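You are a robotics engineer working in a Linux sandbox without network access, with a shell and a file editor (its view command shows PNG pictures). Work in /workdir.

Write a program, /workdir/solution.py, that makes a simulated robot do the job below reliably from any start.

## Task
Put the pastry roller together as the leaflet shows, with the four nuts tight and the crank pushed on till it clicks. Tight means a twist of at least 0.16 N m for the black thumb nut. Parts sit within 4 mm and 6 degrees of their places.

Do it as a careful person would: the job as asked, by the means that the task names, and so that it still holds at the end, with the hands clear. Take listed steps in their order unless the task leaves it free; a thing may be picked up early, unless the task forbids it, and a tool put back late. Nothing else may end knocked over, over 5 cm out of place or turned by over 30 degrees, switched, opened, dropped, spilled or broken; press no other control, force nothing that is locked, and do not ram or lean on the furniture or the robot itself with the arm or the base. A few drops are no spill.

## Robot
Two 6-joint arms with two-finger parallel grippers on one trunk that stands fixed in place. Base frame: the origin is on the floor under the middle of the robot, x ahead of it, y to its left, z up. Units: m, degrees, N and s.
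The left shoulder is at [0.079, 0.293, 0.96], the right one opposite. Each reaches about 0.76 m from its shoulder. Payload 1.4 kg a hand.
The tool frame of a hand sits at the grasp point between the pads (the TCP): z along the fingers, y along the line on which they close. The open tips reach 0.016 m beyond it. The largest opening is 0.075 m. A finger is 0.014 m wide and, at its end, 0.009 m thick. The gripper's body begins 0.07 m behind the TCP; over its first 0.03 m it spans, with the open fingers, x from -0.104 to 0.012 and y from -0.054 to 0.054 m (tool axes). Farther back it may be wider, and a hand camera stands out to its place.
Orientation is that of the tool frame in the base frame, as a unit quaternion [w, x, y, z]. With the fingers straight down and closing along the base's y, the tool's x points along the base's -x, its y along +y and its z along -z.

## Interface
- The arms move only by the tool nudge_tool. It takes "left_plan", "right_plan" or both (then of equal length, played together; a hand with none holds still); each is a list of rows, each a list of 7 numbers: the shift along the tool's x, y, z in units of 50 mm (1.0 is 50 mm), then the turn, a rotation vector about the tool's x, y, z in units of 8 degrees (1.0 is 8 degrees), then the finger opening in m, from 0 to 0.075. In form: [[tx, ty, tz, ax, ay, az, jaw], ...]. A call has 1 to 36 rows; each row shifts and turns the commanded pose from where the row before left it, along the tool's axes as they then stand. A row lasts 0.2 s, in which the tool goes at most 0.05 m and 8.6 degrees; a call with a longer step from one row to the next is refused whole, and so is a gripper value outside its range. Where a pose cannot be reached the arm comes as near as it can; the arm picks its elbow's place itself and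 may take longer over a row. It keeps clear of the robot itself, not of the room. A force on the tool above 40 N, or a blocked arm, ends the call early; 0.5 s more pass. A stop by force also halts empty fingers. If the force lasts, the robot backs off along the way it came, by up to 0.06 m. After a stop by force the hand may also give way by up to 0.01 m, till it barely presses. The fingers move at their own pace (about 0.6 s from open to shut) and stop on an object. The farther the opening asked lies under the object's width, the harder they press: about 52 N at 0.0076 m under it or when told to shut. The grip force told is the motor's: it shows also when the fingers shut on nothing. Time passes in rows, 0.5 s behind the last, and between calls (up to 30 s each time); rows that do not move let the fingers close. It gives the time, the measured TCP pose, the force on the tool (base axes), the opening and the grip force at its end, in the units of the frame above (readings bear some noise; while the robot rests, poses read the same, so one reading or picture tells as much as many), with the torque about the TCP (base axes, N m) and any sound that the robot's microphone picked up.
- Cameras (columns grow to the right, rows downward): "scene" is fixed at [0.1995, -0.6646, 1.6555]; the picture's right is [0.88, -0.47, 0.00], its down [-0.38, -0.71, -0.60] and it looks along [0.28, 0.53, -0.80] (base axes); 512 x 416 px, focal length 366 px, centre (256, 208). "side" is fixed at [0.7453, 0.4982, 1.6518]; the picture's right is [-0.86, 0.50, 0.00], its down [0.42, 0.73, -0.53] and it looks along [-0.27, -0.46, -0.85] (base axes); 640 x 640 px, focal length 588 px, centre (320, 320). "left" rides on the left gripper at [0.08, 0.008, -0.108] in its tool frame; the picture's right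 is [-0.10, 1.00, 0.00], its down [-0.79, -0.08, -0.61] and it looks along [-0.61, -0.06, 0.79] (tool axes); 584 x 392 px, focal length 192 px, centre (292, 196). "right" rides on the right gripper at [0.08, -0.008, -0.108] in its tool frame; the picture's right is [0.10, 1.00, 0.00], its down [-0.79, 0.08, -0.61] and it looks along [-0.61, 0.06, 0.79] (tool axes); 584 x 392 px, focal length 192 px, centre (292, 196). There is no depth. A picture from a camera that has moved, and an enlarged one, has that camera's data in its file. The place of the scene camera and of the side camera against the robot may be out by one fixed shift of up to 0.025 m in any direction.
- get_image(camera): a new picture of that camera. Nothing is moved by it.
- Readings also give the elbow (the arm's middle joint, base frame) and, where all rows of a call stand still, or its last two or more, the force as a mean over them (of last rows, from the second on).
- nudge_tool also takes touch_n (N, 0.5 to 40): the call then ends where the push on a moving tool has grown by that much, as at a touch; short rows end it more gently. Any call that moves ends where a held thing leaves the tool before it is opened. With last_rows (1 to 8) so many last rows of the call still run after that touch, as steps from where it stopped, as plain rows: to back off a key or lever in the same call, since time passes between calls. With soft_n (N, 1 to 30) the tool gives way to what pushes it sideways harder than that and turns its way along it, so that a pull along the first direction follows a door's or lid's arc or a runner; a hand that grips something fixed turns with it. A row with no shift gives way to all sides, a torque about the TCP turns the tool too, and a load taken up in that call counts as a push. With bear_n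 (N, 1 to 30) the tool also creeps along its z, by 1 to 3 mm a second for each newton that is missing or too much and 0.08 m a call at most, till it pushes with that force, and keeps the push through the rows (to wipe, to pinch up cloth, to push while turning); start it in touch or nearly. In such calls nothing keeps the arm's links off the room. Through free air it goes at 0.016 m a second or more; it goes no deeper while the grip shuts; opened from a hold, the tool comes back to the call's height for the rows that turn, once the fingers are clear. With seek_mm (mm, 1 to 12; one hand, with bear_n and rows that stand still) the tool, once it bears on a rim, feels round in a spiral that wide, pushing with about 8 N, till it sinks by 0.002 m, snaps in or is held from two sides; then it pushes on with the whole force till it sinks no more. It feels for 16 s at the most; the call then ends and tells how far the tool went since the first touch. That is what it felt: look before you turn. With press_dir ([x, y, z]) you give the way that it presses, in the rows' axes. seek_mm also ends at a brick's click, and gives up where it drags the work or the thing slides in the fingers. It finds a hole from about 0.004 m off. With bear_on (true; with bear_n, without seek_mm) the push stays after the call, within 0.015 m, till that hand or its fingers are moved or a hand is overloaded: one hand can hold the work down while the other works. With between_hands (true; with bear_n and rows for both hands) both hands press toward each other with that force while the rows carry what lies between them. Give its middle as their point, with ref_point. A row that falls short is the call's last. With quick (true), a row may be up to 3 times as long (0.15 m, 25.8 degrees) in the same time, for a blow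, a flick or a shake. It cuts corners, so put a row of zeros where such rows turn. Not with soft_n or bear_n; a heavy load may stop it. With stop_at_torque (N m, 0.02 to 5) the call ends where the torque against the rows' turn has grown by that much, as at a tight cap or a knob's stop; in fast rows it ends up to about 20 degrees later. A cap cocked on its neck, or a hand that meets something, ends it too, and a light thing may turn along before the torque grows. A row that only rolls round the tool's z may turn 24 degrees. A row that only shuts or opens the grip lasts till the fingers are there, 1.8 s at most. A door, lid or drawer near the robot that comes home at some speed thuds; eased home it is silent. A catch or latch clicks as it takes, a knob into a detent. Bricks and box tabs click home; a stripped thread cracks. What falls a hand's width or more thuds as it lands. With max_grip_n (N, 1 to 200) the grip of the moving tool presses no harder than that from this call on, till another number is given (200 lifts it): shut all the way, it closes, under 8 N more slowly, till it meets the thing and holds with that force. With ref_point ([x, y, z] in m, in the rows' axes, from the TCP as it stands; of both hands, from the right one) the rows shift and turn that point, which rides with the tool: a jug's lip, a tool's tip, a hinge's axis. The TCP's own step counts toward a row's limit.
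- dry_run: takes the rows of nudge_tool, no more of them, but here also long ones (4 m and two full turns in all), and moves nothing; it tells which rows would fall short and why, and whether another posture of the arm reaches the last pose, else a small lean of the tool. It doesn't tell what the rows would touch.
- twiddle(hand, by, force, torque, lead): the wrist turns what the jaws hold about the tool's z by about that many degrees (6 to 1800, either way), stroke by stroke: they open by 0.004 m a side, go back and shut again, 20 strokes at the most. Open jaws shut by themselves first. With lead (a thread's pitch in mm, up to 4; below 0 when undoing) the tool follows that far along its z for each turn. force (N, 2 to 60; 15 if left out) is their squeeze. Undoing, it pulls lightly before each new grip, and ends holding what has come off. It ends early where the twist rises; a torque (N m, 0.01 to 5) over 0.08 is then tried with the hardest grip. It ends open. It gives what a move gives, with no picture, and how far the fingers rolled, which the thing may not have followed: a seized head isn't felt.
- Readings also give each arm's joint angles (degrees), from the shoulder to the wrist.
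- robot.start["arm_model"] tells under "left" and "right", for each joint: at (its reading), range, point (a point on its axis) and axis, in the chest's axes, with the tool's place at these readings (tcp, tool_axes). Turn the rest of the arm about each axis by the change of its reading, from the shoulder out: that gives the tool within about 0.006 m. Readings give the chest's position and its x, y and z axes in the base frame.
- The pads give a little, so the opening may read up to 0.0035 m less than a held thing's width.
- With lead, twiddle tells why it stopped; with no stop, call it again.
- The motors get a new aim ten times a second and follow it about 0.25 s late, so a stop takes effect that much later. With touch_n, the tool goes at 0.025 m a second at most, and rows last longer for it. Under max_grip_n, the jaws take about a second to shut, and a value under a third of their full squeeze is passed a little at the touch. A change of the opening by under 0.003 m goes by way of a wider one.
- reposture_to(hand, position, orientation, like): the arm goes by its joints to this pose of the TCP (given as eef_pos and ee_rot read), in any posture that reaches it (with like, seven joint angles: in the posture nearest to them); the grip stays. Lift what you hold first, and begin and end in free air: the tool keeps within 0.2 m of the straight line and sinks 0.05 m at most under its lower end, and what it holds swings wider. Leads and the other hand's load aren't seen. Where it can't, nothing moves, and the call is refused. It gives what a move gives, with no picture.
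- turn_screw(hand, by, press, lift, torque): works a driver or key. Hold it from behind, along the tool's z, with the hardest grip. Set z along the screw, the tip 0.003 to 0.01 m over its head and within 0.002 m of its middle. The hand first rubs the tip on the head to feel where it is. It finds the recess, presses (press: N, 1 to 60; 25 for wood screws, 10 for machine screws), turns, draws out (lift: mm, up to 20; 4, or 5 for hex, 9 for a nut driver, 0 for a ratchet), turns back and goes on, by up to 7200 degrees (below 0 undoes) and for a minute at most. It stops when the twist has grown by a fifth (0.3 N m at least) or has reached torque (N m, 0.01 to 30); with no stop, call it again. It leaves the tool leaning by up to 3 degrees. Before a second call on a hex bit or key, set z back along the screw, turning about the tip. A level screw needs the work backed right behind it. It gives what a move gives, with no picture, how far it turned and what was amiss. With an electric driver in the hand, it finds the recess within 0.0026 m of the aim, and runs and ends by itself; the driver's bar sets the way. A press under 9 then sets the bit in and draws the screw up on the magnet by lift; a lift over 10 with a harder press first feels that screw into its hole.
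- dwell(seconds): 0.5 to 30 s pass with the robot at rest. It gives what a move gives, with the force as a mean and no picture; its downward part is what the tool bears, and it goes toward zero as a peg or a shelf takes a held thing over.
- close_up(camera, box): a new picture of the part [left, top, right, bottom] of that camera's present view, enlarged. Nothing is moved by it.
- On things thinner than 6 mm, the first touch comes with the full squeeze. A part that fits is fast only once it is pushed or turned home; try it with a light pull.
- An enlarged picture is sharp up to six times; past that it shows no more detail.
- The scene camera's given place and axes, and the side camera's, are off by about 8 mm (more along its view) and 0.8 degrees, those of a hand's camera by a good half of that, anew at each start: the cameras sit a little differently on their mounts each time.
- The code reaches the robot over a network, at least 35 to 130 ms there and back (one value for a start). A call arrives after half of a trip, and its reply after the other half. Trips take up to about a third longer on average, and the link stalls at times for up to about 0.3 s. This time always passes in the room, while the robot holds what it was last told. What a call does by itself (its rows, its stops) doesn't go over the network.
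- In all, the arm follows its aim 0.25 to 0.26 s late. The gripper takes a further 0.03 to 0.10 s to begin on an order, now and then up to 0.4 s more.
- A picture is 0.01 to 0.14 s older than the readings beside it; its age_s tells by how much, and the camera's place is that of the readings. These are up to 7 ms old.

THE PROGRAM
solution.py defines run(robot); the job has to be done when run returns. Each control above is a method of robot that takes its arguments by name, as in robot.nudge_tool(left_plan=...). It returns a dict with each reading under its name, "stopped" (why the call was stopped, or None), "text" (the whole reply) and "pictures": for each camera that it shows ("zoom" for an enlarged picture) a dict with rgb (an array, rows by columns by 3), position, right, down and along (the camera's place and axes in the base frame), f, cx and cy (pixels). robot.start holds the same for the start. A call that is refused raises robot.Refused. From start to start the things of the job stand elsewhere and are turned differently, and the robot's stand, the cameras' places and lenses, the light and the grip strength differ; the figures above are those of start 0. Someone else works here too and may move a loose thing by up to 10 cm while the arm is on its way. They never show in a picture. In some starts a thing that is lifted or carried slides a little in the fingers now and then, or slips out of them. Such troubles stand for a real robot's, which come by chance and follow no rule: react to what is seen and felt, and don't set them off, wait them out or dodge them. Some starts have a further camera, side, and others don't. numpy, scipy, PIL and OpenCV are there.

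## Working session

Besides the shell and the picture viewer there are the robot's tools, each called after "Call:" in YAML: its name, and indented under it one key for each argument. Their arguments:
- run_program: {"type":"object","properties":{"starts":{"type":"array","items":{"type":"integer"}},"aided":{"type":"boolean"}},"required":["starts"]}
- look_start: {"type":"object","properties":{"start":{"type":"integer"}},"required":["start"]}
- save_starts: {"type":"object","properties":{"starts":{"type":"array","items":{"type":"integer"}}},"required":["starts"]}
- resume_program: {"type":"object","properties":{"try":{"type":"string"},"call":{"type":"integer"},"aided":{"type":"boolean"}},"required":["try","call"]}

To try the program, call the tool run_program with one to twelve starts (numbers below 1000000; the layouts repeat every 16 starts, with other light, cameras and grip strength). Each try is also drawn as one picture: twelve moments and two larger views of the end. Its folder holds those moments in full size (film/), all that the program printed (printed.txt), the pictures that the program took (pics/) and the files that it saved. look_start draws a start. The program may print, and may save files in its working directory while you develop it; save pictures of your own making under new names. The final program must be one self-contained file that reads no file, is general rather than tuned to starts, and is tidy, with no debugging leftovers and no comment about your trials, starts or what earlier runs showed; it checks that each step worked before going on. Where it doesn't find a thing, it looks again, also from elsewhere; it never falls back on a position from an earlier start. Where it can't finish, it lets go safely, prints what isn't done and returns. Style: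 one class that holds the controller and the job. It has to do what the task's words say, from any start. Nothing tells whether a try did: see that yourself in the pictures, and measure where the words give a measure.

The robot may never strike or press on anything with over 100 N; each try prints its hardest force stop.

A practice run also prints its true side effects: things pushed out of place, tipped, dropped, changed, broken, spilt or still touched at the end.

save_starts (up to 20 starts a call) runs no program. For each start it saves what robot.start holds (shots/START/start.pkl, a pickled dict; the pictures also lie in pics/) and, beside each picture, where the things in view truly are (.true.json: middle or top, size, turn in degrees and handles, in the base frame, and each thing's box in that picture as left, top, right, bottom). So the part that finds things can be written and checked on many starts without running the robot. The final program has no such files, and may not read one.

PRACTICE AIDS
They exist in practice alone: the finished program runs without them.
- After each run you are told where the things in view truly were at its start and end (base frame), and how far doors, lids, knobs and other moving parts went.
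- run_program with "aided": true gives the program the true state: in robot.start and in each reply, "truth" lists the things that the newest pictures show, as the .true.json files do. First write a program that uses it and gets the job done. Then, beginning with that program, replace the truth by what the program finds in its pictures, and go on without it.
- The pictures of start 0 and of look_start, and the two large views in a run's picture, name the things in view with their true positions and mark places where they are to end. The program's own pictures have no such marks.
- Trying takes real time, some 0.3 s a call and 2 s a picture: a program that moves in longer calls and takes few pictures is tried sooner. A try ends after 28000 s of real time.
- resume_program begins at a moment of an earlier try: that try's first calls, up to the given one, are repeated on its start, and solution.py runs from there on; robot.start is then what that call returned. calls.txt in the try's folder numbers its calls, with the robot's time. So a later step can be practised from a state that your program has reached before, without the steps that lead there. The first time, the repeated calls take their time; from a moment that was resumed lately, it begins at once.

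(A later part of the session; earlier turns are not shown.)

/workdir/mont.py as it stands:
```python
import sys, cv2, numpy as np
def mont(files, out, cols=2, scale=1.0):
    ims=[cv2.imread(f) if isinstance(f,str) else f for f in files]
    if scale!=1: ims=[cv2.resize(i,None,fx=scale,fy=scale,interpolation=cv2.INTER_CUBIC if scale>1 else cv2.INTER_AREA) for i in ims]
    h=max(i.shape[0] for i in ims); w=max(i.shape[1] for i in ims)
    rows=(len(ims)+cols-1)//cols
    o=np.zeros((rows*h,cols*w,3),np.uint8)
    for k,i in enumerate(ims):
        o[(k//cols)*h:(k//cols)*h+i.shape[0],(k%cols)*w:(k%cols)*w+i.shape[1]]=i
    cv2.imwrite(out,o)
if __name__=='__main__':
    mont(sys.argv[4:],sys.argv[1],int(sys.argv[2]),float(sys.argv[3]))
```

```bash
cd /workdir; dev/L 047_start91 655 845 "settle|stroke|shut"
```

```text
[668 1444] STOPPED nudge_tool stopped in row 15 (left hand): the torque grew by the amount asked; the commanded pose is now the measured one
[674 1450] base left pic 674 score 0.57 share 0.66 innov [-0.5 -1.4 0.8 -0.2 0.3 -0.2] -> [421.07 82.59 740.96 -82.39] 
[674 1450] SEATED nut [-0.4 -0.9 1.3 0.1 -0.2 0. ] merits [0.62 0.63]
[674 1450] DUMP 14
[674 1450] STEP 14 pan
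[675 1467] drive failed left [-22.1 29.3 77.9 74.1 1.6 -19.8] [-42.26 67.26 46.61 22.98 18.49 29.22]
[675 1467] SETBACK the arm did not get to where it had to go
[675 1467] STEP 14 pan
[679 1493] sight pan pic 679 merit 0.55 score 0.55 share 1.00 moved [1.8 0.8 3.6 2.4 -1.9 1.2] 
[679 1493] PICK pan right cost 20.3 skew 15 gap 28 tool [524. -188.5 774.1 -90.3 133.4] grip [-26.4 -25.5 28.4]
[684 1501] glide True off [-2.3 -1.4 -6.5 -0.4 0.1 0.5] F [0.6, 0.4, -1.0]
[685 1501] inspect pan pic 685 merit 0.71 score 0.71 share 1.00 gap 1.4 moved [1.2 0.4 -0.4 -0.2 0.8 -0.2] 
[687 1506] inspect pan pic 687 merit 0.74 score 0.74 share 1.00 gap 1.4 moved [0. -0.1 -0.2 -0.2 -0.2 -0.2] 
[688 1506] base right pic 688 score 0.51 share 0.41 innov [-2.1 -3.1 2.2 -0.6 -0.1 0.4] -> [421.44 82.55 741.81 -82.05] 
[690 1508] inspect pan pic 690 merit 0.72 score 0.72 share 1.00 gap 1.4 moved [0. 0. 0.3 -0. 0.4 0.1] 
[691 1508] base right pic 691 score 0.51 share 0.41 innov [0.1 -1.8 0.4 -0.5 -0.3 0.2] -> [421.55 82.54 742.01 -81.91] 
[692 1510] ENTER True aim [-0. 78. 21.3 -180. 0. ] at [1.3 76.9 20.6 -179.8 0.4] F [0.54 -3.31 0.68]
[693 1510] ENTER True aim [-0. 78. 21.3 -180. 0. ] at [1.3 76.9 20.6 -179.8 0.4] F [-0.79 -1.31 1.3 ]
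[694 1511] release pan [1.3 75.9 20.6 -179.7 0.7]
[697 1513] base right pic 697 score 0.53 share 0.46 innov [1.7 0.5 1.4 -0.2 -0. -0.1] -> [421.87 82.24 741.85 -81.93] 
[697 1513] SEATED pan [0.9 0.5 3.1 -2.5 1.6 0.8] merits [0.46 0.53 0.5 0.3 0.31 0.21 0.19 0.35]
[697 1513] DUMP 15
[697 1513] STEP 15 feed table
[701 1535] sight feed table pic 701 merit 0.75 score 0.76 share 0.79 moved [3.2 -2.1 1. 0.2 -0.6 -0.5] 
[701 1535] PICK feed table left cost 15.3 skew 0 gap 74 tool [621.1 18.8 822.1 116.2 127. ] grip [7.1 -0. 82.5]
[707 1545] glide True off [-4.7 0.3 -11. 0.6 1.1 -0.5] F [2.8, -0.6, -2.4]
[708 1545] inspect feed table pic 708 merit 0.81 score 0.81 share 1.00 gap 53.2 moved [-1.5 -0.2 -1.4 -0.7 1. 0.4] 
[710 1550] inspect feed table pic 710 merit 0.92 score 0.92 share 1.00 gap 53.2 moved [0.1 0. -0.2 -0. -0.1 0. ] 
[711 1550] base left pic 711 score 0.62 share 0.15 innov [-1. 1. -0.4 -0.1 -0. 0. ] -> [422.01 82.52 741.51 -81.93] 
[713 1552] inspect feed table pic 713 merit 0.89 score 0.89 share 1.00 gap 53.2 moved [-0. -0. 0.2 -0.1 0.1 -0. ] 
[714 1552] base left pic 714 score 0.70 share 0.18 innov [-0.4 -0.5 -0.4 -0.1 0. 0.1] -> [421.98 82.57 741.45 -81.92] 
[715 1553] ENTER True aim [-0. -77.7 52.8 -180. 0. ] at [-0.8 -79.6 51.6 179.8 0.4] F [-1.02 -0.76 -1.5 ]
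[716 1554] ENTER True aim [-0. -77.7 52.8 -180. 0. ] at [-0.9 -79.8 51. 179.8 0.5] F [0.38 0.55 -2. ]
[717 1555] release feed table [-0.9 -79.8 51.4 179.8 0.5]
[720 1557] base left pic 720 score 0.53 share 0.16 innov [-0. -0.3 -0.1 -0.2 -0.1 -0. ] -> [422.07 82.65 741.46 -81.94] 
[720 1557] SEATED feed table [-1.6 -1.4 -1.3 0.3 0.4 -0.9] merits [0.65 0.55 0.39 0.42 0.37 0.26 0.25 0.22]
[720 1557] DUMP 16
[720 1557] STEP 16 crank
[724 1574] sight crank pic 724 merit 0.39 score 0.39 share 0.81 moved [-3.6 -4.4 0.4 -0.3 1.2 1.4] 
[724 1574] PICK crank right cost 13.0 skew 0 gap 40 tool [497.3 -263.4 771.4 -178.4 176.7] grip [10. -0. 11.]
[731 1583] inspect crank pic 731 merit 0.72 score 0.72 share 0.54 gap 19.2 moved [-0.9 -0.1 -0.8 -0.1 -1.2 -0.1] 
[733 1590] release crank [304.8 71.7 19.9 112. 2. ]
[736 1592] sight crank pic 736 merit 0.59 score 0.59 share 0.79 moved [0.8 0. -1.8 -0.4 0.2 0.3] 
[739 1597] sight crank pic 739 merit 0.51 score 0.51 share 1.00 moved [-0.4 0.5 1.1 -2.5 -0.4 -0.1] 
[739 1597] PICK crank right cost 12.5 skew 0 gap 71 tool [542.5 -143.5 765.1 -59.9 160.1] grip [39.5 52.3 11.7]
[745 1604] inspect crank pic 745 merit 0.57 score 0.57 share 0.96 gap 50.0 moved [-0.4 0.1 1.6 0.3 3. -1.2] 
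[747 1611] inspect crank pic 747 merit 0.55 score 0.57 share 0.97 gap 50.0 moved [0.1 -0. -0.3 0.1 0.6 -0. ] 
[748 1611] base right pic 748 score 0.49 share 0.36 innov [-1.1 -1.4 -0.7 0.1 -0.5 -0. ] -> [421.84 83.98 740.24 -81.96] 
[753 1615] inspect crank pic 753 merit 0.54 score 0.58 share 0.97 gap 50.0 moved [0.3 -0. -0.3 -0.2 -0.8 -0.1] 
[754 1615] base right pic 754 score 0.49 share 0.36 innov [2.3 0.8 0.1 0.2 -0.3 0. ] -> [421.75 83.72 740.83 -81.97] 
[755 1618] ENTER True aim [90. -0. 75. 0. 45.] at [99. 0.9 76. -0.3 45.1] F [1.67 -1.75 0.2 ]
[756 1620] ENTER True aim [90. -0.5 74.4 0. 45. ] at [98.9 0.5 75.1 -0.4 45.3] F [2.91 -0.82 -0.11]
[757 1622] ENTER True aim [90. -0.4 74.9 0. 45. ] at [92.3 -2.4 75.2 0.1 45. ] F [0.72 -1.31 -0.1 ]
[758 1623] ENTER True aim [86. -0.4 74.9 0. 45. ] at [89.5 -2.3 75.3 0.1 44.8] F [1.3 -1.5 -1. ]
[759 1624] glide True off [-1. -9.3 1.8 1.3 0.4 -0.4] F [-0.7, -4.0, -1.1]
[760 1625] glide True off [-1.1 -15. 2.2 2.4 0.7 -0.6] F [-3.0, -5.4, 1.2]
[761 1626] glide True off [-0.7 -20.7 2.7 3.3 1.1 -0.8] F [-3.3, -6.5, 2.9]
[762 1628] glide True off [-0.6 -27.7 3.6 4.5 1.3 -1.1] F [-4.6, -8.3, 3.4]
[763 1629] glide True off [0.1 -33.1 4.8 5.4 1.5 -1.1] F [-4.1, -9.1, 3.4]
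[764 1630] glide True off [0.2 -39.4 5.3 6.7 1.8 -1.4] F [-5.2, -11.8, 4.1]
[765 1631] glide True off [-0.1 -45.5 6.6 7.9 2.3 -2.1] F [-4.0, -11.7, 4.6]
[766 1633] glide True off [0.6 -51.3 8. 8.8 2.4 -2.2] F [-3.5, -13.4, 5.7]
[766 1633] PUSH False 48 mm F [12.78 -5.34 5.7 ]
[767 1635] release crank [92.6 -1.3 76. -0.2 44.8]
[769 1638] glide True off [3.3 6.3 -0.7 -1.1 -0.9 0.4] F [-0.9, -1.4, -1.1]
[771 1640] base right pic 771 score 0.47 share 0.60 innov [0.4 -1.2 0.9 -0. -0. -0.3] -> [421.36 83.55 740.32 -82.1 ] 
[773 1646] base right pic 773 score 0.47 share 0.50 innov [-1.2 -1.3 1.2 -0.1 -0.2 0.1] -> [421.04 83.98 740.23 -82.1 ] 
[775 1654] base right pic 775 score 0.55 share 0.44 innov [0.4 -0.2 -1.8 0.3 -0.3 -0.2] -> [420.49 84.04 740.69 -82.23] 
[775 1654] SETBACK the crank is not on the base
[781 1669] search crank 3
[807 1716] search crank 12
[833 1782] search crank 12
[833 1782] REFIND crank [436.7 -11.4 819.5 -82.5 45.3] -> [436.7 -11.4 819.5 -82.5 45.3] missing
[833 1782] STEP 16 crank
[835 1814] base right pic 835 score 0.47 share 0.60 innov [1.1 0.1 0.9 -0. -0. -0.1] -> [420.61 83.77 740.67 -82.27] 
[837 1820] base right pic 837 score 0.47 share 0.51 innov [-0.3 -0.5 1.3 -0. -0.2 0.1] -> [420.41 83.99 740.64 -82.25] 
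[839 1828] base right pic 839 score 0.57 share 0.46 innov [0.5 1. -1.2 0.3 -0.2 -0.2] -> [420.21 83.96 740.81 -82.34] 
[839 1828] SETBACK the crank is not on the base
[845 1843] search crank 3
```

```bash
cd /workdir; python3 mont.py /tmp/m.png 2 1.2 runs/047_start91/o0753_hand.jpg runs/047_start91/o0775_seat.jpg runs/047_start91/o0745_hand.jpg runs/047_start91/o0839_seat.jpg
```

```text
(no output)
```

View /tmp/m.png

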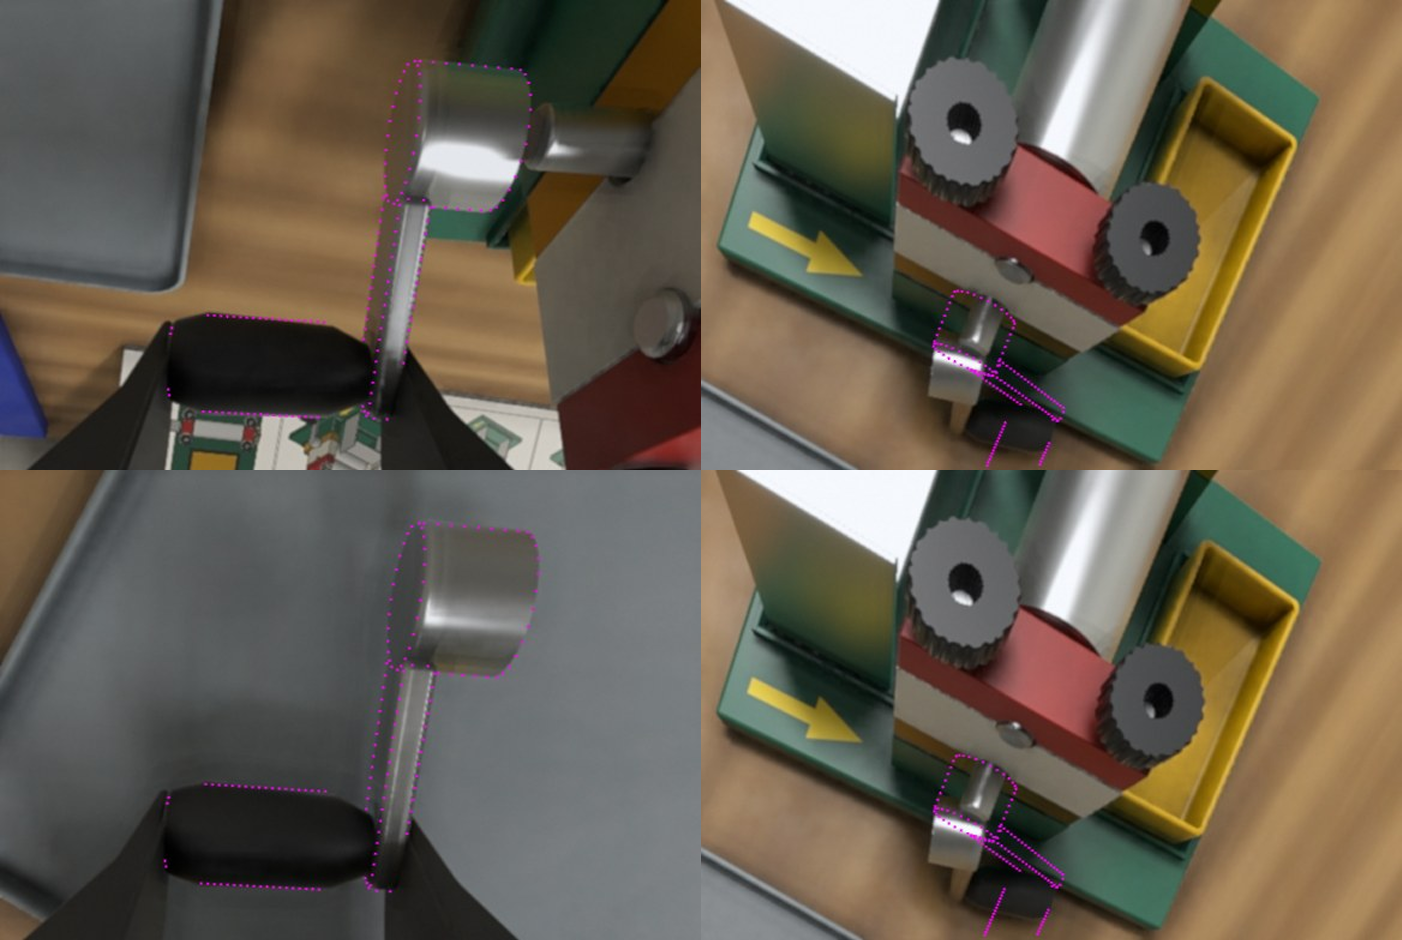

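View /workdir/runs/047_start91/film.png

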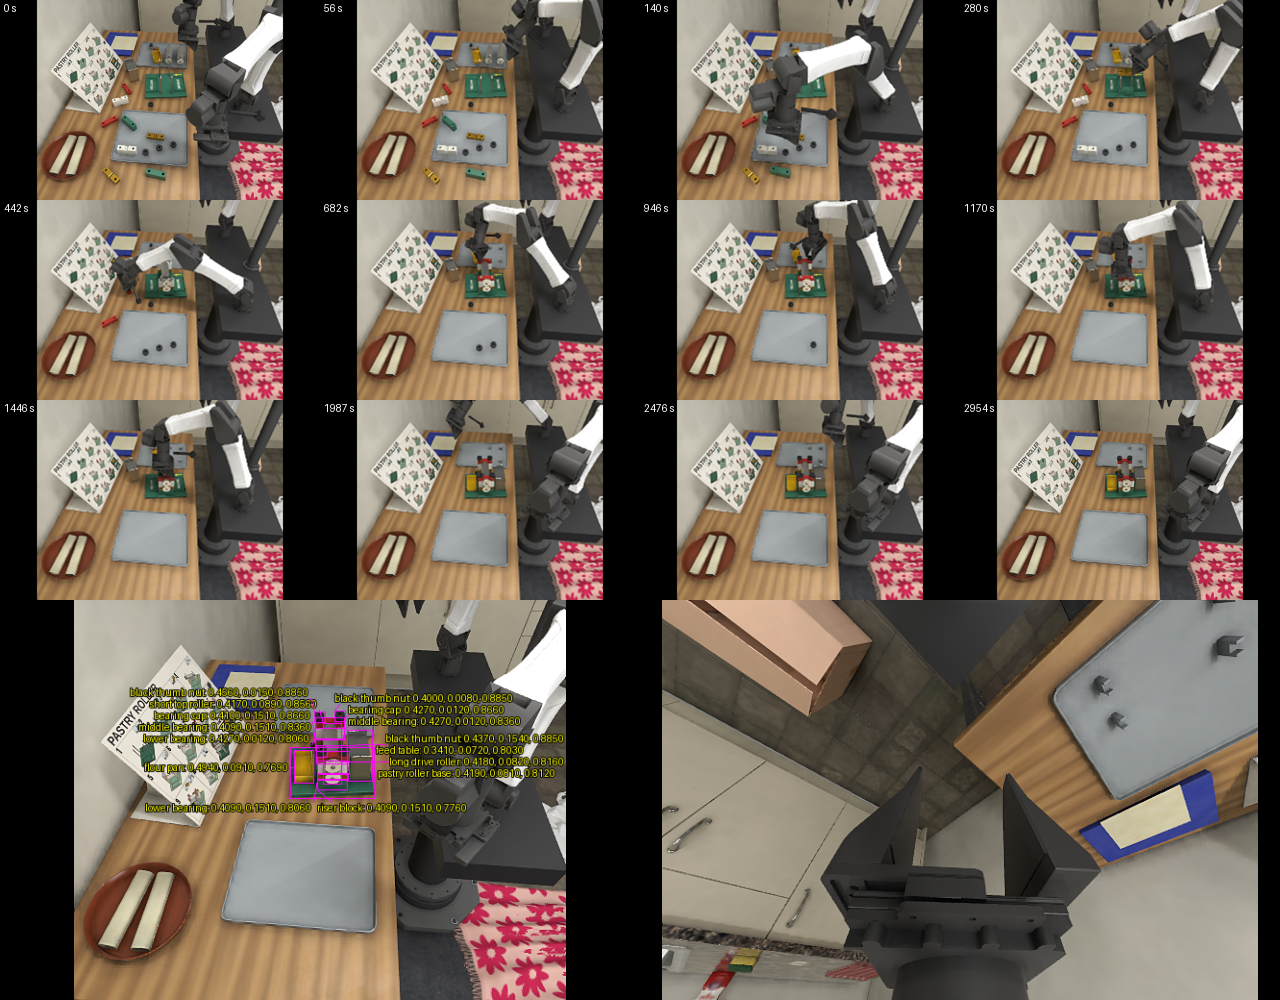

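```bash
cd /workdir; dev/L 047_start90 300 460 "settle|stroke|shut|inspect|ENTER" | grep -B6 -A3 SETBACK; echo ......; dev/L 047_start90 735 1000 "shut|inspect|ENTER|stroke 70 .70"
```

```text
[308 452] STEP 6 middle bearing
[312 464] sight middle bearing pic 312 merit 0.80 score 0.81 share 1.00 moved [-7. -2.1 0.4 0.1 1.5 -0.7] 
[312 464] PICK middle bearing left cost 7.6 skew 0 gap 42 tool [495.4 319.7 778.8 93.1 143. ] grip [0. 5.5 39.1]
[317 471] glide True off [-2.4 -1.4 -4.5 0.7 -0.2 -0.3] F [-0.3, -0.4, -1.8]
[319 474] STOPPED nudge_tool stopped in row 7 (left hand): the held thing left the tool; the commanded pose is now the measured one
[319 474] drive failed left [9. 46.6 47. 86.6 35.8 91.5] [-34.95 46.98 53.69 46.56 -10.89 -17.99]
[319 474] SETBACK the arm did not get to where it had to go
[327 488] search middle bearing 3 [491.1 289.7 746.7 -7.3 86.3] 0.65
[327 488] REFIND middle bearing [526.6 306.7 914.4 5.7 5.8] -> [488.2 290.3 757.2 -6.3 86.5] 
[327 488] STEP 6 middle bearing
--
[428 702] STEP 9 cap
[432 713] sight cap pic 432 merit 0.75 score 0.75 share 1.00 moved [-2.7 -1.6 0.5 -0. -0.3 -0.1] 
[432 713] PICK cap left cost 11.2 skew 0 gap 42 tool [545.2 83.1 759.7 166.6 150.4] grip [0. 32.5 23.3]
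[438 720] glide True off [-3.1 0.5 -4.5 0. 0.5 -0.1] F [0.3, 0.4, -1.5]
[440 723] STOPPED nudge_tool stopped in row 8 (left hand): the held thing left the tool; the commanded pose is now the measured one
[440 723] drive failed left [-26.1 47.2 46. 60.8 -4.9 -13.1] [-35.44 47.42 52.83 54.21 -9.18 -19.64]
[440 723] SETBACK the arm did not get to where it had to go
[441 725] glide True off [0.6 1.7 5.4 0.1 -1. -0.3] F [-3.3, 1.3, -0.7]
[447 734] search cap 3 [517.6 109. 748.2 -125.4 89.6] 0.77
[447 734] REFIND cap [563.4 53.2 931.6 76.3 0.8] -> [519.3 109.6 746.6 92.4 91.6] 
......
[735 1476] release nut [-72.4 27.7 142.5 -75. 0.2]
[737 1479] glide True off [0.5 -3.1 -5. -0.2 -0.6 0.4] F [4.6, -2.0, 0.5]
[738 1479] base left pic 738 score 0.57 share 0.52 innov [1.1 1.4 1.6 0.3 0.1 0.3] -> [507.1 -86.96 740.66 -105.6 ] 
[738 1479] SEATED nut [-0.7 0.4 8.2 -0.9 0.3 0. ] merits [0.3 0.7]
[742 1492] base right pic 742 score 0.28 share 0.43 innov [0.4 5.9 -0.6 0.5 -0. -0.2] -> [507.1 -86.96 740.66 -105.6 ] FAILED
[742 1492] base right pic 742 score 0.62 share 0.44 innov [-9.3 6.3 5.5 0.5 0.3 0.1] -> [508.81 -84.52 742.19 -105.5 ] 
[743 1493] glide True off [6.2 2.3 7.7 3.4 -3.1 -2.1] F [-4.5, -0.9, -2.0]
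[744 1494] glide True off [-5.9 -3.7 -7.2 0.5 -0.5 -0.5] F [4.3, 3.2, 0.5]
[744 1494] settle 2 [11.1 7.3 -12.2 0.5 -0.7 0.3] -> [7.8 5. 3.7 0.5 -0.5 -0.5]
[745 1495] glide True off [3.7 2.1 -3.7 1.3 -1.2 -0.9] F [-4.2, -2.0, -0.9]
[746 1496] glide True off [-4.2 -1.8 6. 0.8 -0.7 -0.1] F [5.5, 2.1, 0.8]
[747 1497] settle 2 [-0.7 -3.2 4.6 1.3 -1.2 -0.9] -> [-3.7 -1.7 -0.4 1.8 -1.7 -1.3]
[749 1502] stroke 32 (32, False) T [-0.08, -0.18, 0.07] F [-5.7, -4.3, 2.7] gap 25.6
[752 1509] glide True off [0.7 11.7 0.2 -0.3 -3.9 -0.8] F [3.2, 2.1, 16.8]
[753 1510] glide True off [-10.8 1.3 -17.7 -1.2 0.8 -0.1] F [5.7, 6.6, 9.2]
[753 1510] settle 2 [-33.2 -11.8 -13.8 2.8 -7.7 -2.5] -> [9.8 11. 14.7 -1.2 0.8 -0.1]
[755 1517] stroke 32 (32, False) T [0.68, -0.32, 0.09] F [-0.9, -0.2, 12.1] gap 26.1
[757 1523] STOPPED nudge_tool stopped in row 20 (right hand): the arm was blocked (hand on something outside); the commanded pose is now the measured one
[758 1524] STOPPED nudge_tool stopped in row 1 (right hand): the arm was blocked (hand on something outside); the commanded pose is now the measured one
[758 1524] glide False off [9.6 21.3 0.6 -5.1 -11.7 -1.5] F [-6.7, -4.9, 3.6]
[758 1524] settle 1 [-38.1 -11.9 -8.3 -0.8 -12.6 -4.4] -> [-20. -4.8 10.9 -5.1 -11.7 -1.5]
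[760 1527] NOTE right hand out of reach, approached as far as the arm can row 1 (row 1: joint 3 at its end (1 is at the shoulder); short by 0.005 m and 3.0 degrees)
[764 1532] stroke 32 (4, True) T [-0.51, 0.16, 0.85] F [3.3, 0.3, 9.9] gap 26.3
[766 1534] glide True off [-4.4 0.2 -34.5 -1.3 1.7 1.6] F [4.2, 2.6, 1.2]
[767 1534] base right pic 767 score 0.62 share 0.31 innov [-2.3 -1.6 1. -0.2 -0.3 -0.1] -> [509.2 -83.91 742.14 -105.5 ] 
[767 1534] SEATED nut [-0.5 1.4 7.3 -0.7 0.7 -0. ] merits [0.33 0.74]
[767 1534] SETBACK the nut is not tight
[768 1536] glide True off [-6.9 -4.6 -25.6 -0.1 1.8 0.5] F [4.0, 2.2, -1.2]
[769 1537] glide True off [-5.6 -10.5 1.3 1.3 1. -0. ] F [-0.9, -0.6, -1.2]
[769 1537] STEP 12 nut
[770 1537] base right pic 770 score 0.19 share 0.43 innov [-3.4 3. 4.3 0.3 0.1 0. ] -> [509.2 -83.91 742.14 -105.5 ] FAILED
[770 1537] base right pic 770 score 0.59 share 0.44 innov [-6.8 10.4 2.7 0.8 0.1 0.2] -> [511.06 -82.22 743.19 -105.42] 
[770 1537] SEATED nut [-0.5 1.3 7.6 0.5 0.2 -0. ] merits [0.24 0.66]
[773 1540] base right pic 773 score 0.62 share 0.37 innov [-1. -2.3 0.7 -0.2 -0.2 0.1] -> [510.97 -82.14 743.12 -105.39] 
[774 1542] glide True off [0.4 -0.4 -5.7 0.8 -0.8 -0.4] F [-0.6, 0.9, 0.0]
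[774 1542] settle 1 [-6.1 3. -10.1 0.7 -2.2 -0.4] -> [3.1 -0.6 4.8 0.8 -0.8 -0.4]
[777 1544] glide True off [1.4 0.4 -6.5 0. 0.3 0. ] F [-2.8, -0.5, 0.4]
[777 1544] settle 2 [-0.2 -0.2 2.9 -0.1 0.2 -0.1] -> [2.5 -1.2 6. 0. 0.3 0. ]
[779 1549] stroke 28 (28, False) T [0.1, 0.18, 0.04] F [1.6, 1.0, 3.0] gap 25.7
[782 1555] glide True off [-1.7 -2.3 -9. -0.7 1.2 0.4] F [-2.8, -0.9, 0.1]
[783 1556] settle 2 [-5.4 -1. -2.2 0.4 -0.8 -0.7] -> [-0.1 -0.5 -2.3 0.2 0.1 0.2]
[785 1561] stroke 28 (28, False) T [-0.01, -0.04, 0.04] F [-3.9, -2.1, -0.3] gap 26.4
[787 1566] settle 0 [0.1 1.8 -1.5 -0. 0. 0.7] -> [0.1 1.8 -1.5 -0. 0. 0.7]
[789 1571] stroke 28 (28, False) T [-0.08, 0.05, 0.04] F [-3.1, -3.9, -0.8] gap 26.0
[792 1577] glide True off [2.2 -0.4 4.6 0.4 -0.4 -0.1] F [-0.6, -0.3, -0.6]
[793 1578] glide True off [1.8 1.3 8.4 0.5 -0.6 -0.4] F [-0.8, -0.4, -0.4]
[793 1578] settle 2 [3.3 5. 2.7 -1. 0.5 0.2] -> [-5.8 -1.3 -6.4 0.5 -0.6 -0.4]
[795 1583] stroke 28 (28, False) T [-0.26, 0.19, 0.05] F [-3.4, -3.5, 0.9] gap 25.5
[799 1590] glide True off [-1.9 -1.1 -6.6 -0.6 1. 0.6] F [-4.8, -2.0, -0.9]
[799 1590] settle 2 [1.6 4.3 3.8 -0.6 0.2 0.5] -> [4.7 1.4 4.9 -0.6 1. 0.6]
[801 1595] stroke 28 (28, False) T [0.09, 0.09, 0.03] F [-4.0, -3.6, -3.5] gap 26.5
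[804 1601] settle 1 [-2. 2. -0.3 0.4 0.4 0.1] -> [-2.2 -0.9 -0.5 0. -0.2 -0.3]
[806 1606] stroke 28 (28, False) T [0.22, 0.1, 0.02] F [-2.4, -2.5, -1.3] gap 26.4
[809 1612] glide True off [-4.3 -1.9 -9.2 -1. 1.2 0.4] F [5.0, 3.1, 0.9]
[810 1613] glide True off [2.4 -0.9 5.2 0.5 -0.7 -0. ] F [-0.8, 0.0, -0.1]
[810 1613] settle 2 [-6. 0.7 -3.8 0.6 -0.2 -0.7] -> [-2.5 -2.6 -4.6 0.5 -0.7 -0. ]
[812 1618] stroke 28 (28, False) T [-0.03, 0.06, 0.03] F [-3.3, -3.7, 1.1] gap 26.0
[815 1624] settle 1 [-3.6 1.8 -3.1 0.2 -0.3 -0.1] -> [0.2 -1.3 -0.7 0.1 -0.2 0.1]
[817 1630] stroke 28 (28, False) T [0.04, 0.08, 0.07] F [-4.7, -4.2, 0.8] gap 26.5
[821 1637] settle 2 [-2.8 1.9 -5.1 0.3 -0.2 0.1] -> [0.1 -1.7 2.7 0. -0.1 0. ]
[823 1642] stroke 28 (28, False) T [-0.05, 0.12, 0.01] F [-2.9, -2.1, -1.8] gap 26.1
[827 1649] settle 2 [-0.5 3.8 0. -0. 0.6 0.1] -> [2.6 1.5 1.3 -0.5 0.7 0.2]
[829 1654] stroke 28 (28, False) T [0.08, 0.06, 0.08] F [-3.1, -3.7, -0.5] gap 25.9
[831 1659] settle 0 [-1.2 2.1 0.1 0.1 0.3 -0. ] -> [-1.2 2.1 0.1 0.1 0.3 -0. ]
[833 1664] stroke 28 (28, False) T [0.0, 0.04, 0.06] F [-3.3, -2.7, -0.6] gap 26.2
[836 1670] glide True off [-2.2 -1.2 -6.7 -0.9 0.8 0.5] F [-3.3, -1.7, -0.6]
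[837 1670] settle 2 [-10.6 2.3 -8.6 0.5 -1.1 -0.4] -> [-0.4 1.3 -1.1 0.2 0. -0.1]
[839 1676] stroke 28 (28, False) T [0.03, 0.04, 0.04] F [-1.6, -2.5, -0.1] gap 26.5
[842 1682] settle 1 [0.8 3.8 1.2 -0.2 0.2 0.4] -> [-0.3 -0.4 -0.1 -0.1 -0.2 -0.1]
[844 1687] stroke 28 (28, False) T [0.11, 0.04, 0.05] F [-3.1, -3.7, -0.7] gap 25.9
[847 1692] glide True off [0.9 1.7 10.2 0.7 -0.7 -0.3] F [0.9, 0.9, -0.1]
[848 1693] glide True off [-1.4 -0. -5.7 -0.5 0.1 0.4] F [-1.2, -0.4, 2.3]
[848 1693] settle 2 [1.4 3.3 3. -0.5 0.5 0.5] -> [3.2 1.3 4.7 -0.5 0.1 0.4]
[850 1699] stroke 28 (28, False) T [0.1, -0.08, 0.06] F [-3.3, -3.3, -1.7] gap 26.3
[854 1706] glide True off [2.2 -0.8 5. 0.3 -0.2 -0.2] F [3.5, 2.3, 1.3]
[854 1706] settle 2 [1.7 4.2 2.7 -0.6 0.3 0.1] -> [-2.5 -2.4 -4.4 0.3 -0.2 -0.2]
[856 1710] stroke 28 (28, False) T [0.1, 0.08, 0.06] F [0.3, -1.1, 2.3] gap 26.7
[859 1716] settle 1 [-3.1 1.5 -0.1 0.5 -0.4 -0.1] -> [0.9 1. 1.7 -0.4 0.1 -0.1]
[861 1722] stroke 28 (28, False) T [0.07, 0.04, 0.03] F [-0.8, -2.2, -0.6] gap 25.8
[865 1728] settle 2 [-2.8 2.7 -1.9 0.2 0.3 -0. ] -> [1.2 0.3 -2.1 -0.2 0.2 0.3]
[867 1733] stroke 28 (28, False) T [0.11, -0.03, 0.09] F [-3.4, -3.9, -0.4] gap 26.1
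[869 1738] settle 0 [-0.8 0.9 -0.4 0.3 0.3 -0.1] -> [-0.8 0.9 -0.4 0.3 0.3 -0.1]
[871 1743] stroke 28 (28, False) T [0.0, -0.01, 0.04] F [-3.9, -3.2, -1.5] gap 26.3
[875 1750] settle 2 [-4.9 3.2 -0.4 -0.3 -0.6 0.3] -> [2.9 -0.1 -0.9 0.1 0.4 0.2]
[877 1755] stroke 28 (28, False) T [0.1, -0.07, 0.08] F [-4.9, -3.8, -0.1] gap 26.0
[881 1762] settle 2 [-2.7 -0.2 0.1 0.2 -0.4 -0.3] -> [-1.1 -1.2 -0.6 0.3 -0.4 -0.3]
[883 1766] stroke 28 (28, False) T [0.18, -0.26, 0.07] F [-5.4, -4.3, -0.4] gap 26.2
[887 1773] settle 2 [-1.2 1.9 2.4 -0. -0.2 0.4] -> [-1.3 -0.7 -2.6 0.2 -0.1 0.1]
[889 1778] stroke 28 (28, False) T [0.03, 0.07, 0.07] F [3.3, 1.7, 2.2] gap 26.7
[892 1784] settle 1 [-0.3 3.4 4.1 -0. 0.1 0.4] -> [1.3 0.2 -1.4 -0.4 0.3 0.1]
[894 1789] stroke 28 (28, False) T [0.3, -0.12, 0.08] F [-3.4, -3.4, 0.5] gap 25.6
[898 1796] glide True off [-4. -3.9 0.3 -0.5 0.7 0.4] F [2.9, 1.2, 0.9]
[898 1796] settle 2 [0.1 3.7 1.2 -0.5 0.2 0.2] -> [4.1 2.6 -2.7 -0.5 0.7 0.4]
[900 1801] stroke 28 (28, False) T [0.05, -0.05, 0.16] F [-3.2, -2.0, 0.7] gap 26.4
[903 1807] settle 1 [-1.9 2.5 -1.6 0.3 0.2 0.2] -> [0.4 -0.8 0.8 0.1 0.3 0.1]
[905 1810] STOPPED nudge_tool stopped in row 3 (right hand): the torque grew by the amount asked; the commanded pose is now the measured one
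[908 1813] stroke 28 (8, True) T [0.11, 0.3, 0.38] F [4.4, 0.2, 2.5] gap 26.7
[910 1816] glide True off [-5.5 -2.2 -17.6 -0.7 2.5 0.7] F [-4.7, -2.4, -0.7]
[911 1816] base right pic 911 score 0.61 share 0.38 innov [-1. -2.3 -0.3 0.1 0. 0.2] -> [510.36 -82.24 743.19 -105.4 ] 
[911 1816] SEATED nut [0.4 0.8 1.3 -0.4 -0.1 -0. ] merits [0.72 0.71]
[911 1816] DUMP 13
[911 1816] STEP 13 nut
[915 1837] sight nut pic 915 merit 0.62 score 0.64 share 1.00 moved [3.8 -7. 9.4 0.1 0.3 -0. ] 
[915 1837] PICK nut left cost 19.7 skew 0 gap 48 tool [220.1 211.6 767.7 -180. 172.3] grip [1.2 0. 22.9]
[916 1841] settle 1 [3.5 6.8 -7.5 0. -0.5 0.3] -> [-0. 1.1 0.6 -0.1 0.1 0.2]
[917 1842] settle 0 [-1.1 0.2 0. 0.1 -0.3 -0.1] -> [-1.1 0.2 0. 0.1 -0.3 -0.1]
[917 1842] settle 0 [-1.1 0.2 0. 0.1 -0.3 -0.1] -> [-1.1 0.2 0. 0.1 -0.3 -0.1]
[922 1853] release nut [-111.3 -192.6 0.3 -14.9 0.3]
[925 1856] sight nut pic 925 merit 0.66 score 0.68 share 1.00 moved [-1.3 -1.7 0.8 -0.5 -0.3 0. ] 
[929 1871] sight nut pic 929 merit 0.70 score 0.73 share 1.00 moved [-0.8 -3.8 0.8 0.6 -0.2 0. ] 
[929 1871] PICK nut right cost 9.1 skew 0 gap 48 tool [346.8 79.7 769.7 -179.7 150.2] grip [2.2 -3.9 24.8]
[930 1873] settle 1 [2.3 -10.6 -9. -0.6 3. 0.2] -> [2.1 -1.2 3. 0.3 0.6 0. ]
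[932 1875] settle 1 [0.4 1. -3. -0.3 -0.2 -0.2] -> [-0.2 -0.6 1.2 0. -0. -0.2]
[932 1875] settle 0 [-0.2 -0.6 1.2 0. -0. -0.2] -> [-0.2 -0.6 1.2 0. -0. -0.2]
[938 1884] base right pic 938 score 0.20 share 0.26 innov [-1.1 -1.7 -0.1 -0.2 -0.1 -0.1] -> [510.36 -82.24 743.19 -105.4 ] FAILED
[938 1884] base right pic 938 score 0.20 share 0.26 innov [-1.2 -1.8 -0.6 -0.2 -0. -0.1] -> [510.36 -82.24 743.19 -105.4 ] FAILED
[938 1884] SETBACK the base is not where it was
[941 1890] base right pic 941 score 0.65 share 0.76 innov [1.6 -0.1 -0.1 -0.2 0.1 0.8] -> [506.44 -88.57 743.2 -105.37] 
[943 1900] release nut [17. -169. -1.8 -59.5 0.2]
[946 1903] sight nut pic 946 merit 0.66 score 0.68 share 1.00 moved [1.7 0.3 0.8 -0.2 -0.2 0. ] 
[946 1903] STEP 13 nut
[949 1907] sight nut pic 949 merit 0.63 score 0.66 share 1.00 moved [-0.3 1.6 1. 0.2 -0.2 0. ] 
[949 1907] PICK nut right cost 8.7 skew 0 gap 48 tool [336.4 -60.4 770.3 150.1 157.7] grip [2.4 -2.4 25.3]
[950 1909] settle 1 [-3.7 -0.6 -12.1 0.1 -0.1 0.1] -> [0.9 -0.1 -1. -0.4 0.1 -0. ]
[952 1911] settle 1 [0.9 -3. 1.7 0.3 0.1 -0.4] -> [0.3 0.7 0.6 0.1 0.1 -0. ]
[952 1911] settle 0 [0.3 0.7 0.6 0.1 0.1 -0. ] -> [0.3 0.7 0.6 0.1 0.1 -0. ]
[958 1921] base right pic 958 score 0.12 share 0.33 innov [-1.2 0.9 0.8 0.1 -0.1 0.2] -> [506.44 -88.57 743.2 -105.37] FAILED
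[958 1921] base right pic 958 score 0.14 share 0.30 innov [-1.8 5.6 0.1 0.2 -0. -0. ] -> [506.44 -88.57 743.2 -105.37] FAILED
[958 1921] SETBACK the base is not where it was
[961 1926] base right pic 961 score 0.67 share 0.77 innov [1.9 4.2 -0.3 -0.2 0.2 0.5] -> [506.64 -88.56 743.18 -105.68] 
[963 1935] release nut [18.5 -169.9 -0.3 -59.5 0.2]
[966 1937] sight nut pic 966 merit 0.69 score 0.69 share 1.00 moved [2.7 0.3 0.6 0.1 0.1 -0. ] 
[966 1937] STEP 13 nut
[969 1946] sight nut pic 969 merit 0.62 score 0.76 share 1.00 moved [-1.3 5.4 -1. 0.1 -0.1 0. ] 
[969 1946] PICK nut right cost 9.2 skew 0 gap 48 tool [341.8 -68.7 768.1 -60. 157.8] grip [-0.9 3.3 25.3]
[970 1948] settle 1 [-9.8 2. -8. -0.5 -0.1 0.2] -> [0. -0.5 0. 0.1 0.1 -0. ]
[971 1950] settle 0 [-0.2 0.8 -0.4 -0. 0. -0. ] -> [-0.2 0.8 -0.4 -0. 0. -0. ]
[971 1950] settle 0 [-0.2 0.8 -0.4 -0. 0. -0. ] -> [-0.2 0.8 -0.4 -0. 0. -0. ]
[977 1956] base right pic 977 score 0.09 share 0.32 innov [-2.8 3.7 0.8 0.1 0.1 -0.2] -> [506.64 -88.56 743.18 -105.68] FAILED
[977 1956] base right pic 977 score 0.10 share 0.31 innov [-2.7 4. 0.6 0.1 0.1 -0.3] -> [506.64 -88.56 743.18 -105.68] FAILED
[977 1956] SETBACK the base is not where it was
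[980 1962] base right pic 980 score 0.67 share 0.77 innov [1.9 3.6 -0.7 -0.2 0.1 0.5] -> [506.54 -88.14 743.15 -105.64] 
[982 1972] release nut [-46.7 -171. 0.9 150.6 0.1]
[985 1975] sight nut pic 985 merit 0.66 score 0.69 share 1.00 moved [1.4 0.9 0.7 -0.4 0.4 -0. ] 
[985 1975] STEP 13 nut
[988 1983] sight nut pic 988 merit 0.68 score 0.77 share 1.00 moved [-2.3 -5.6 -1.5 0.2 0.5 -0. ] 
[988 1983] PICK nut right cost 9.1 skew 0 gap 48 tool [357.8 -8.1 767.3 -90.3 150.8] grip [-3.2 -3.2 24.8]
[989 1985] settle 1 [-11.9 2.8 -7.9 -0. 0.2 0. ] -> [1.2 0.7 -1.1 -0.1 0.4 0.5]
[990 1986] settle 0 [-0.3 -0.2 1.4 0. -0.3 -0.2] -> [-0.3 -0.2 1.4 0. -0.3 -0.2]
[990 1986] settle 0 [-0.3 -0.2 1.4 0. -0.3 -0.2] -> [-0.3 -0.2 1.4 0. -0.3 -0.2]
[996 1992] base right pic 996 score 0.19 share 0.28 innov [-5.9 -3. 1.5 -0.5 0.2 0.1] -> [506.54 -88.14 743.15 -105.64] FAILED
[996 1992] base right pic 996 score 0.19 share 0.28 innov [-5.5 -2.8 1.9 -0.5 0.1 0.2] -> [506.54 -88.14 743.15 -105.64] FAILED
[996 1992] SETBACK the base is not where it was
[999 1997] base right pic 999 score 0.68 share 0.76 innov [1.9 3.3 -0.8 -0.2 0.1 0.6] -> [506.23 -87.7 743.12 -105.56] 
```

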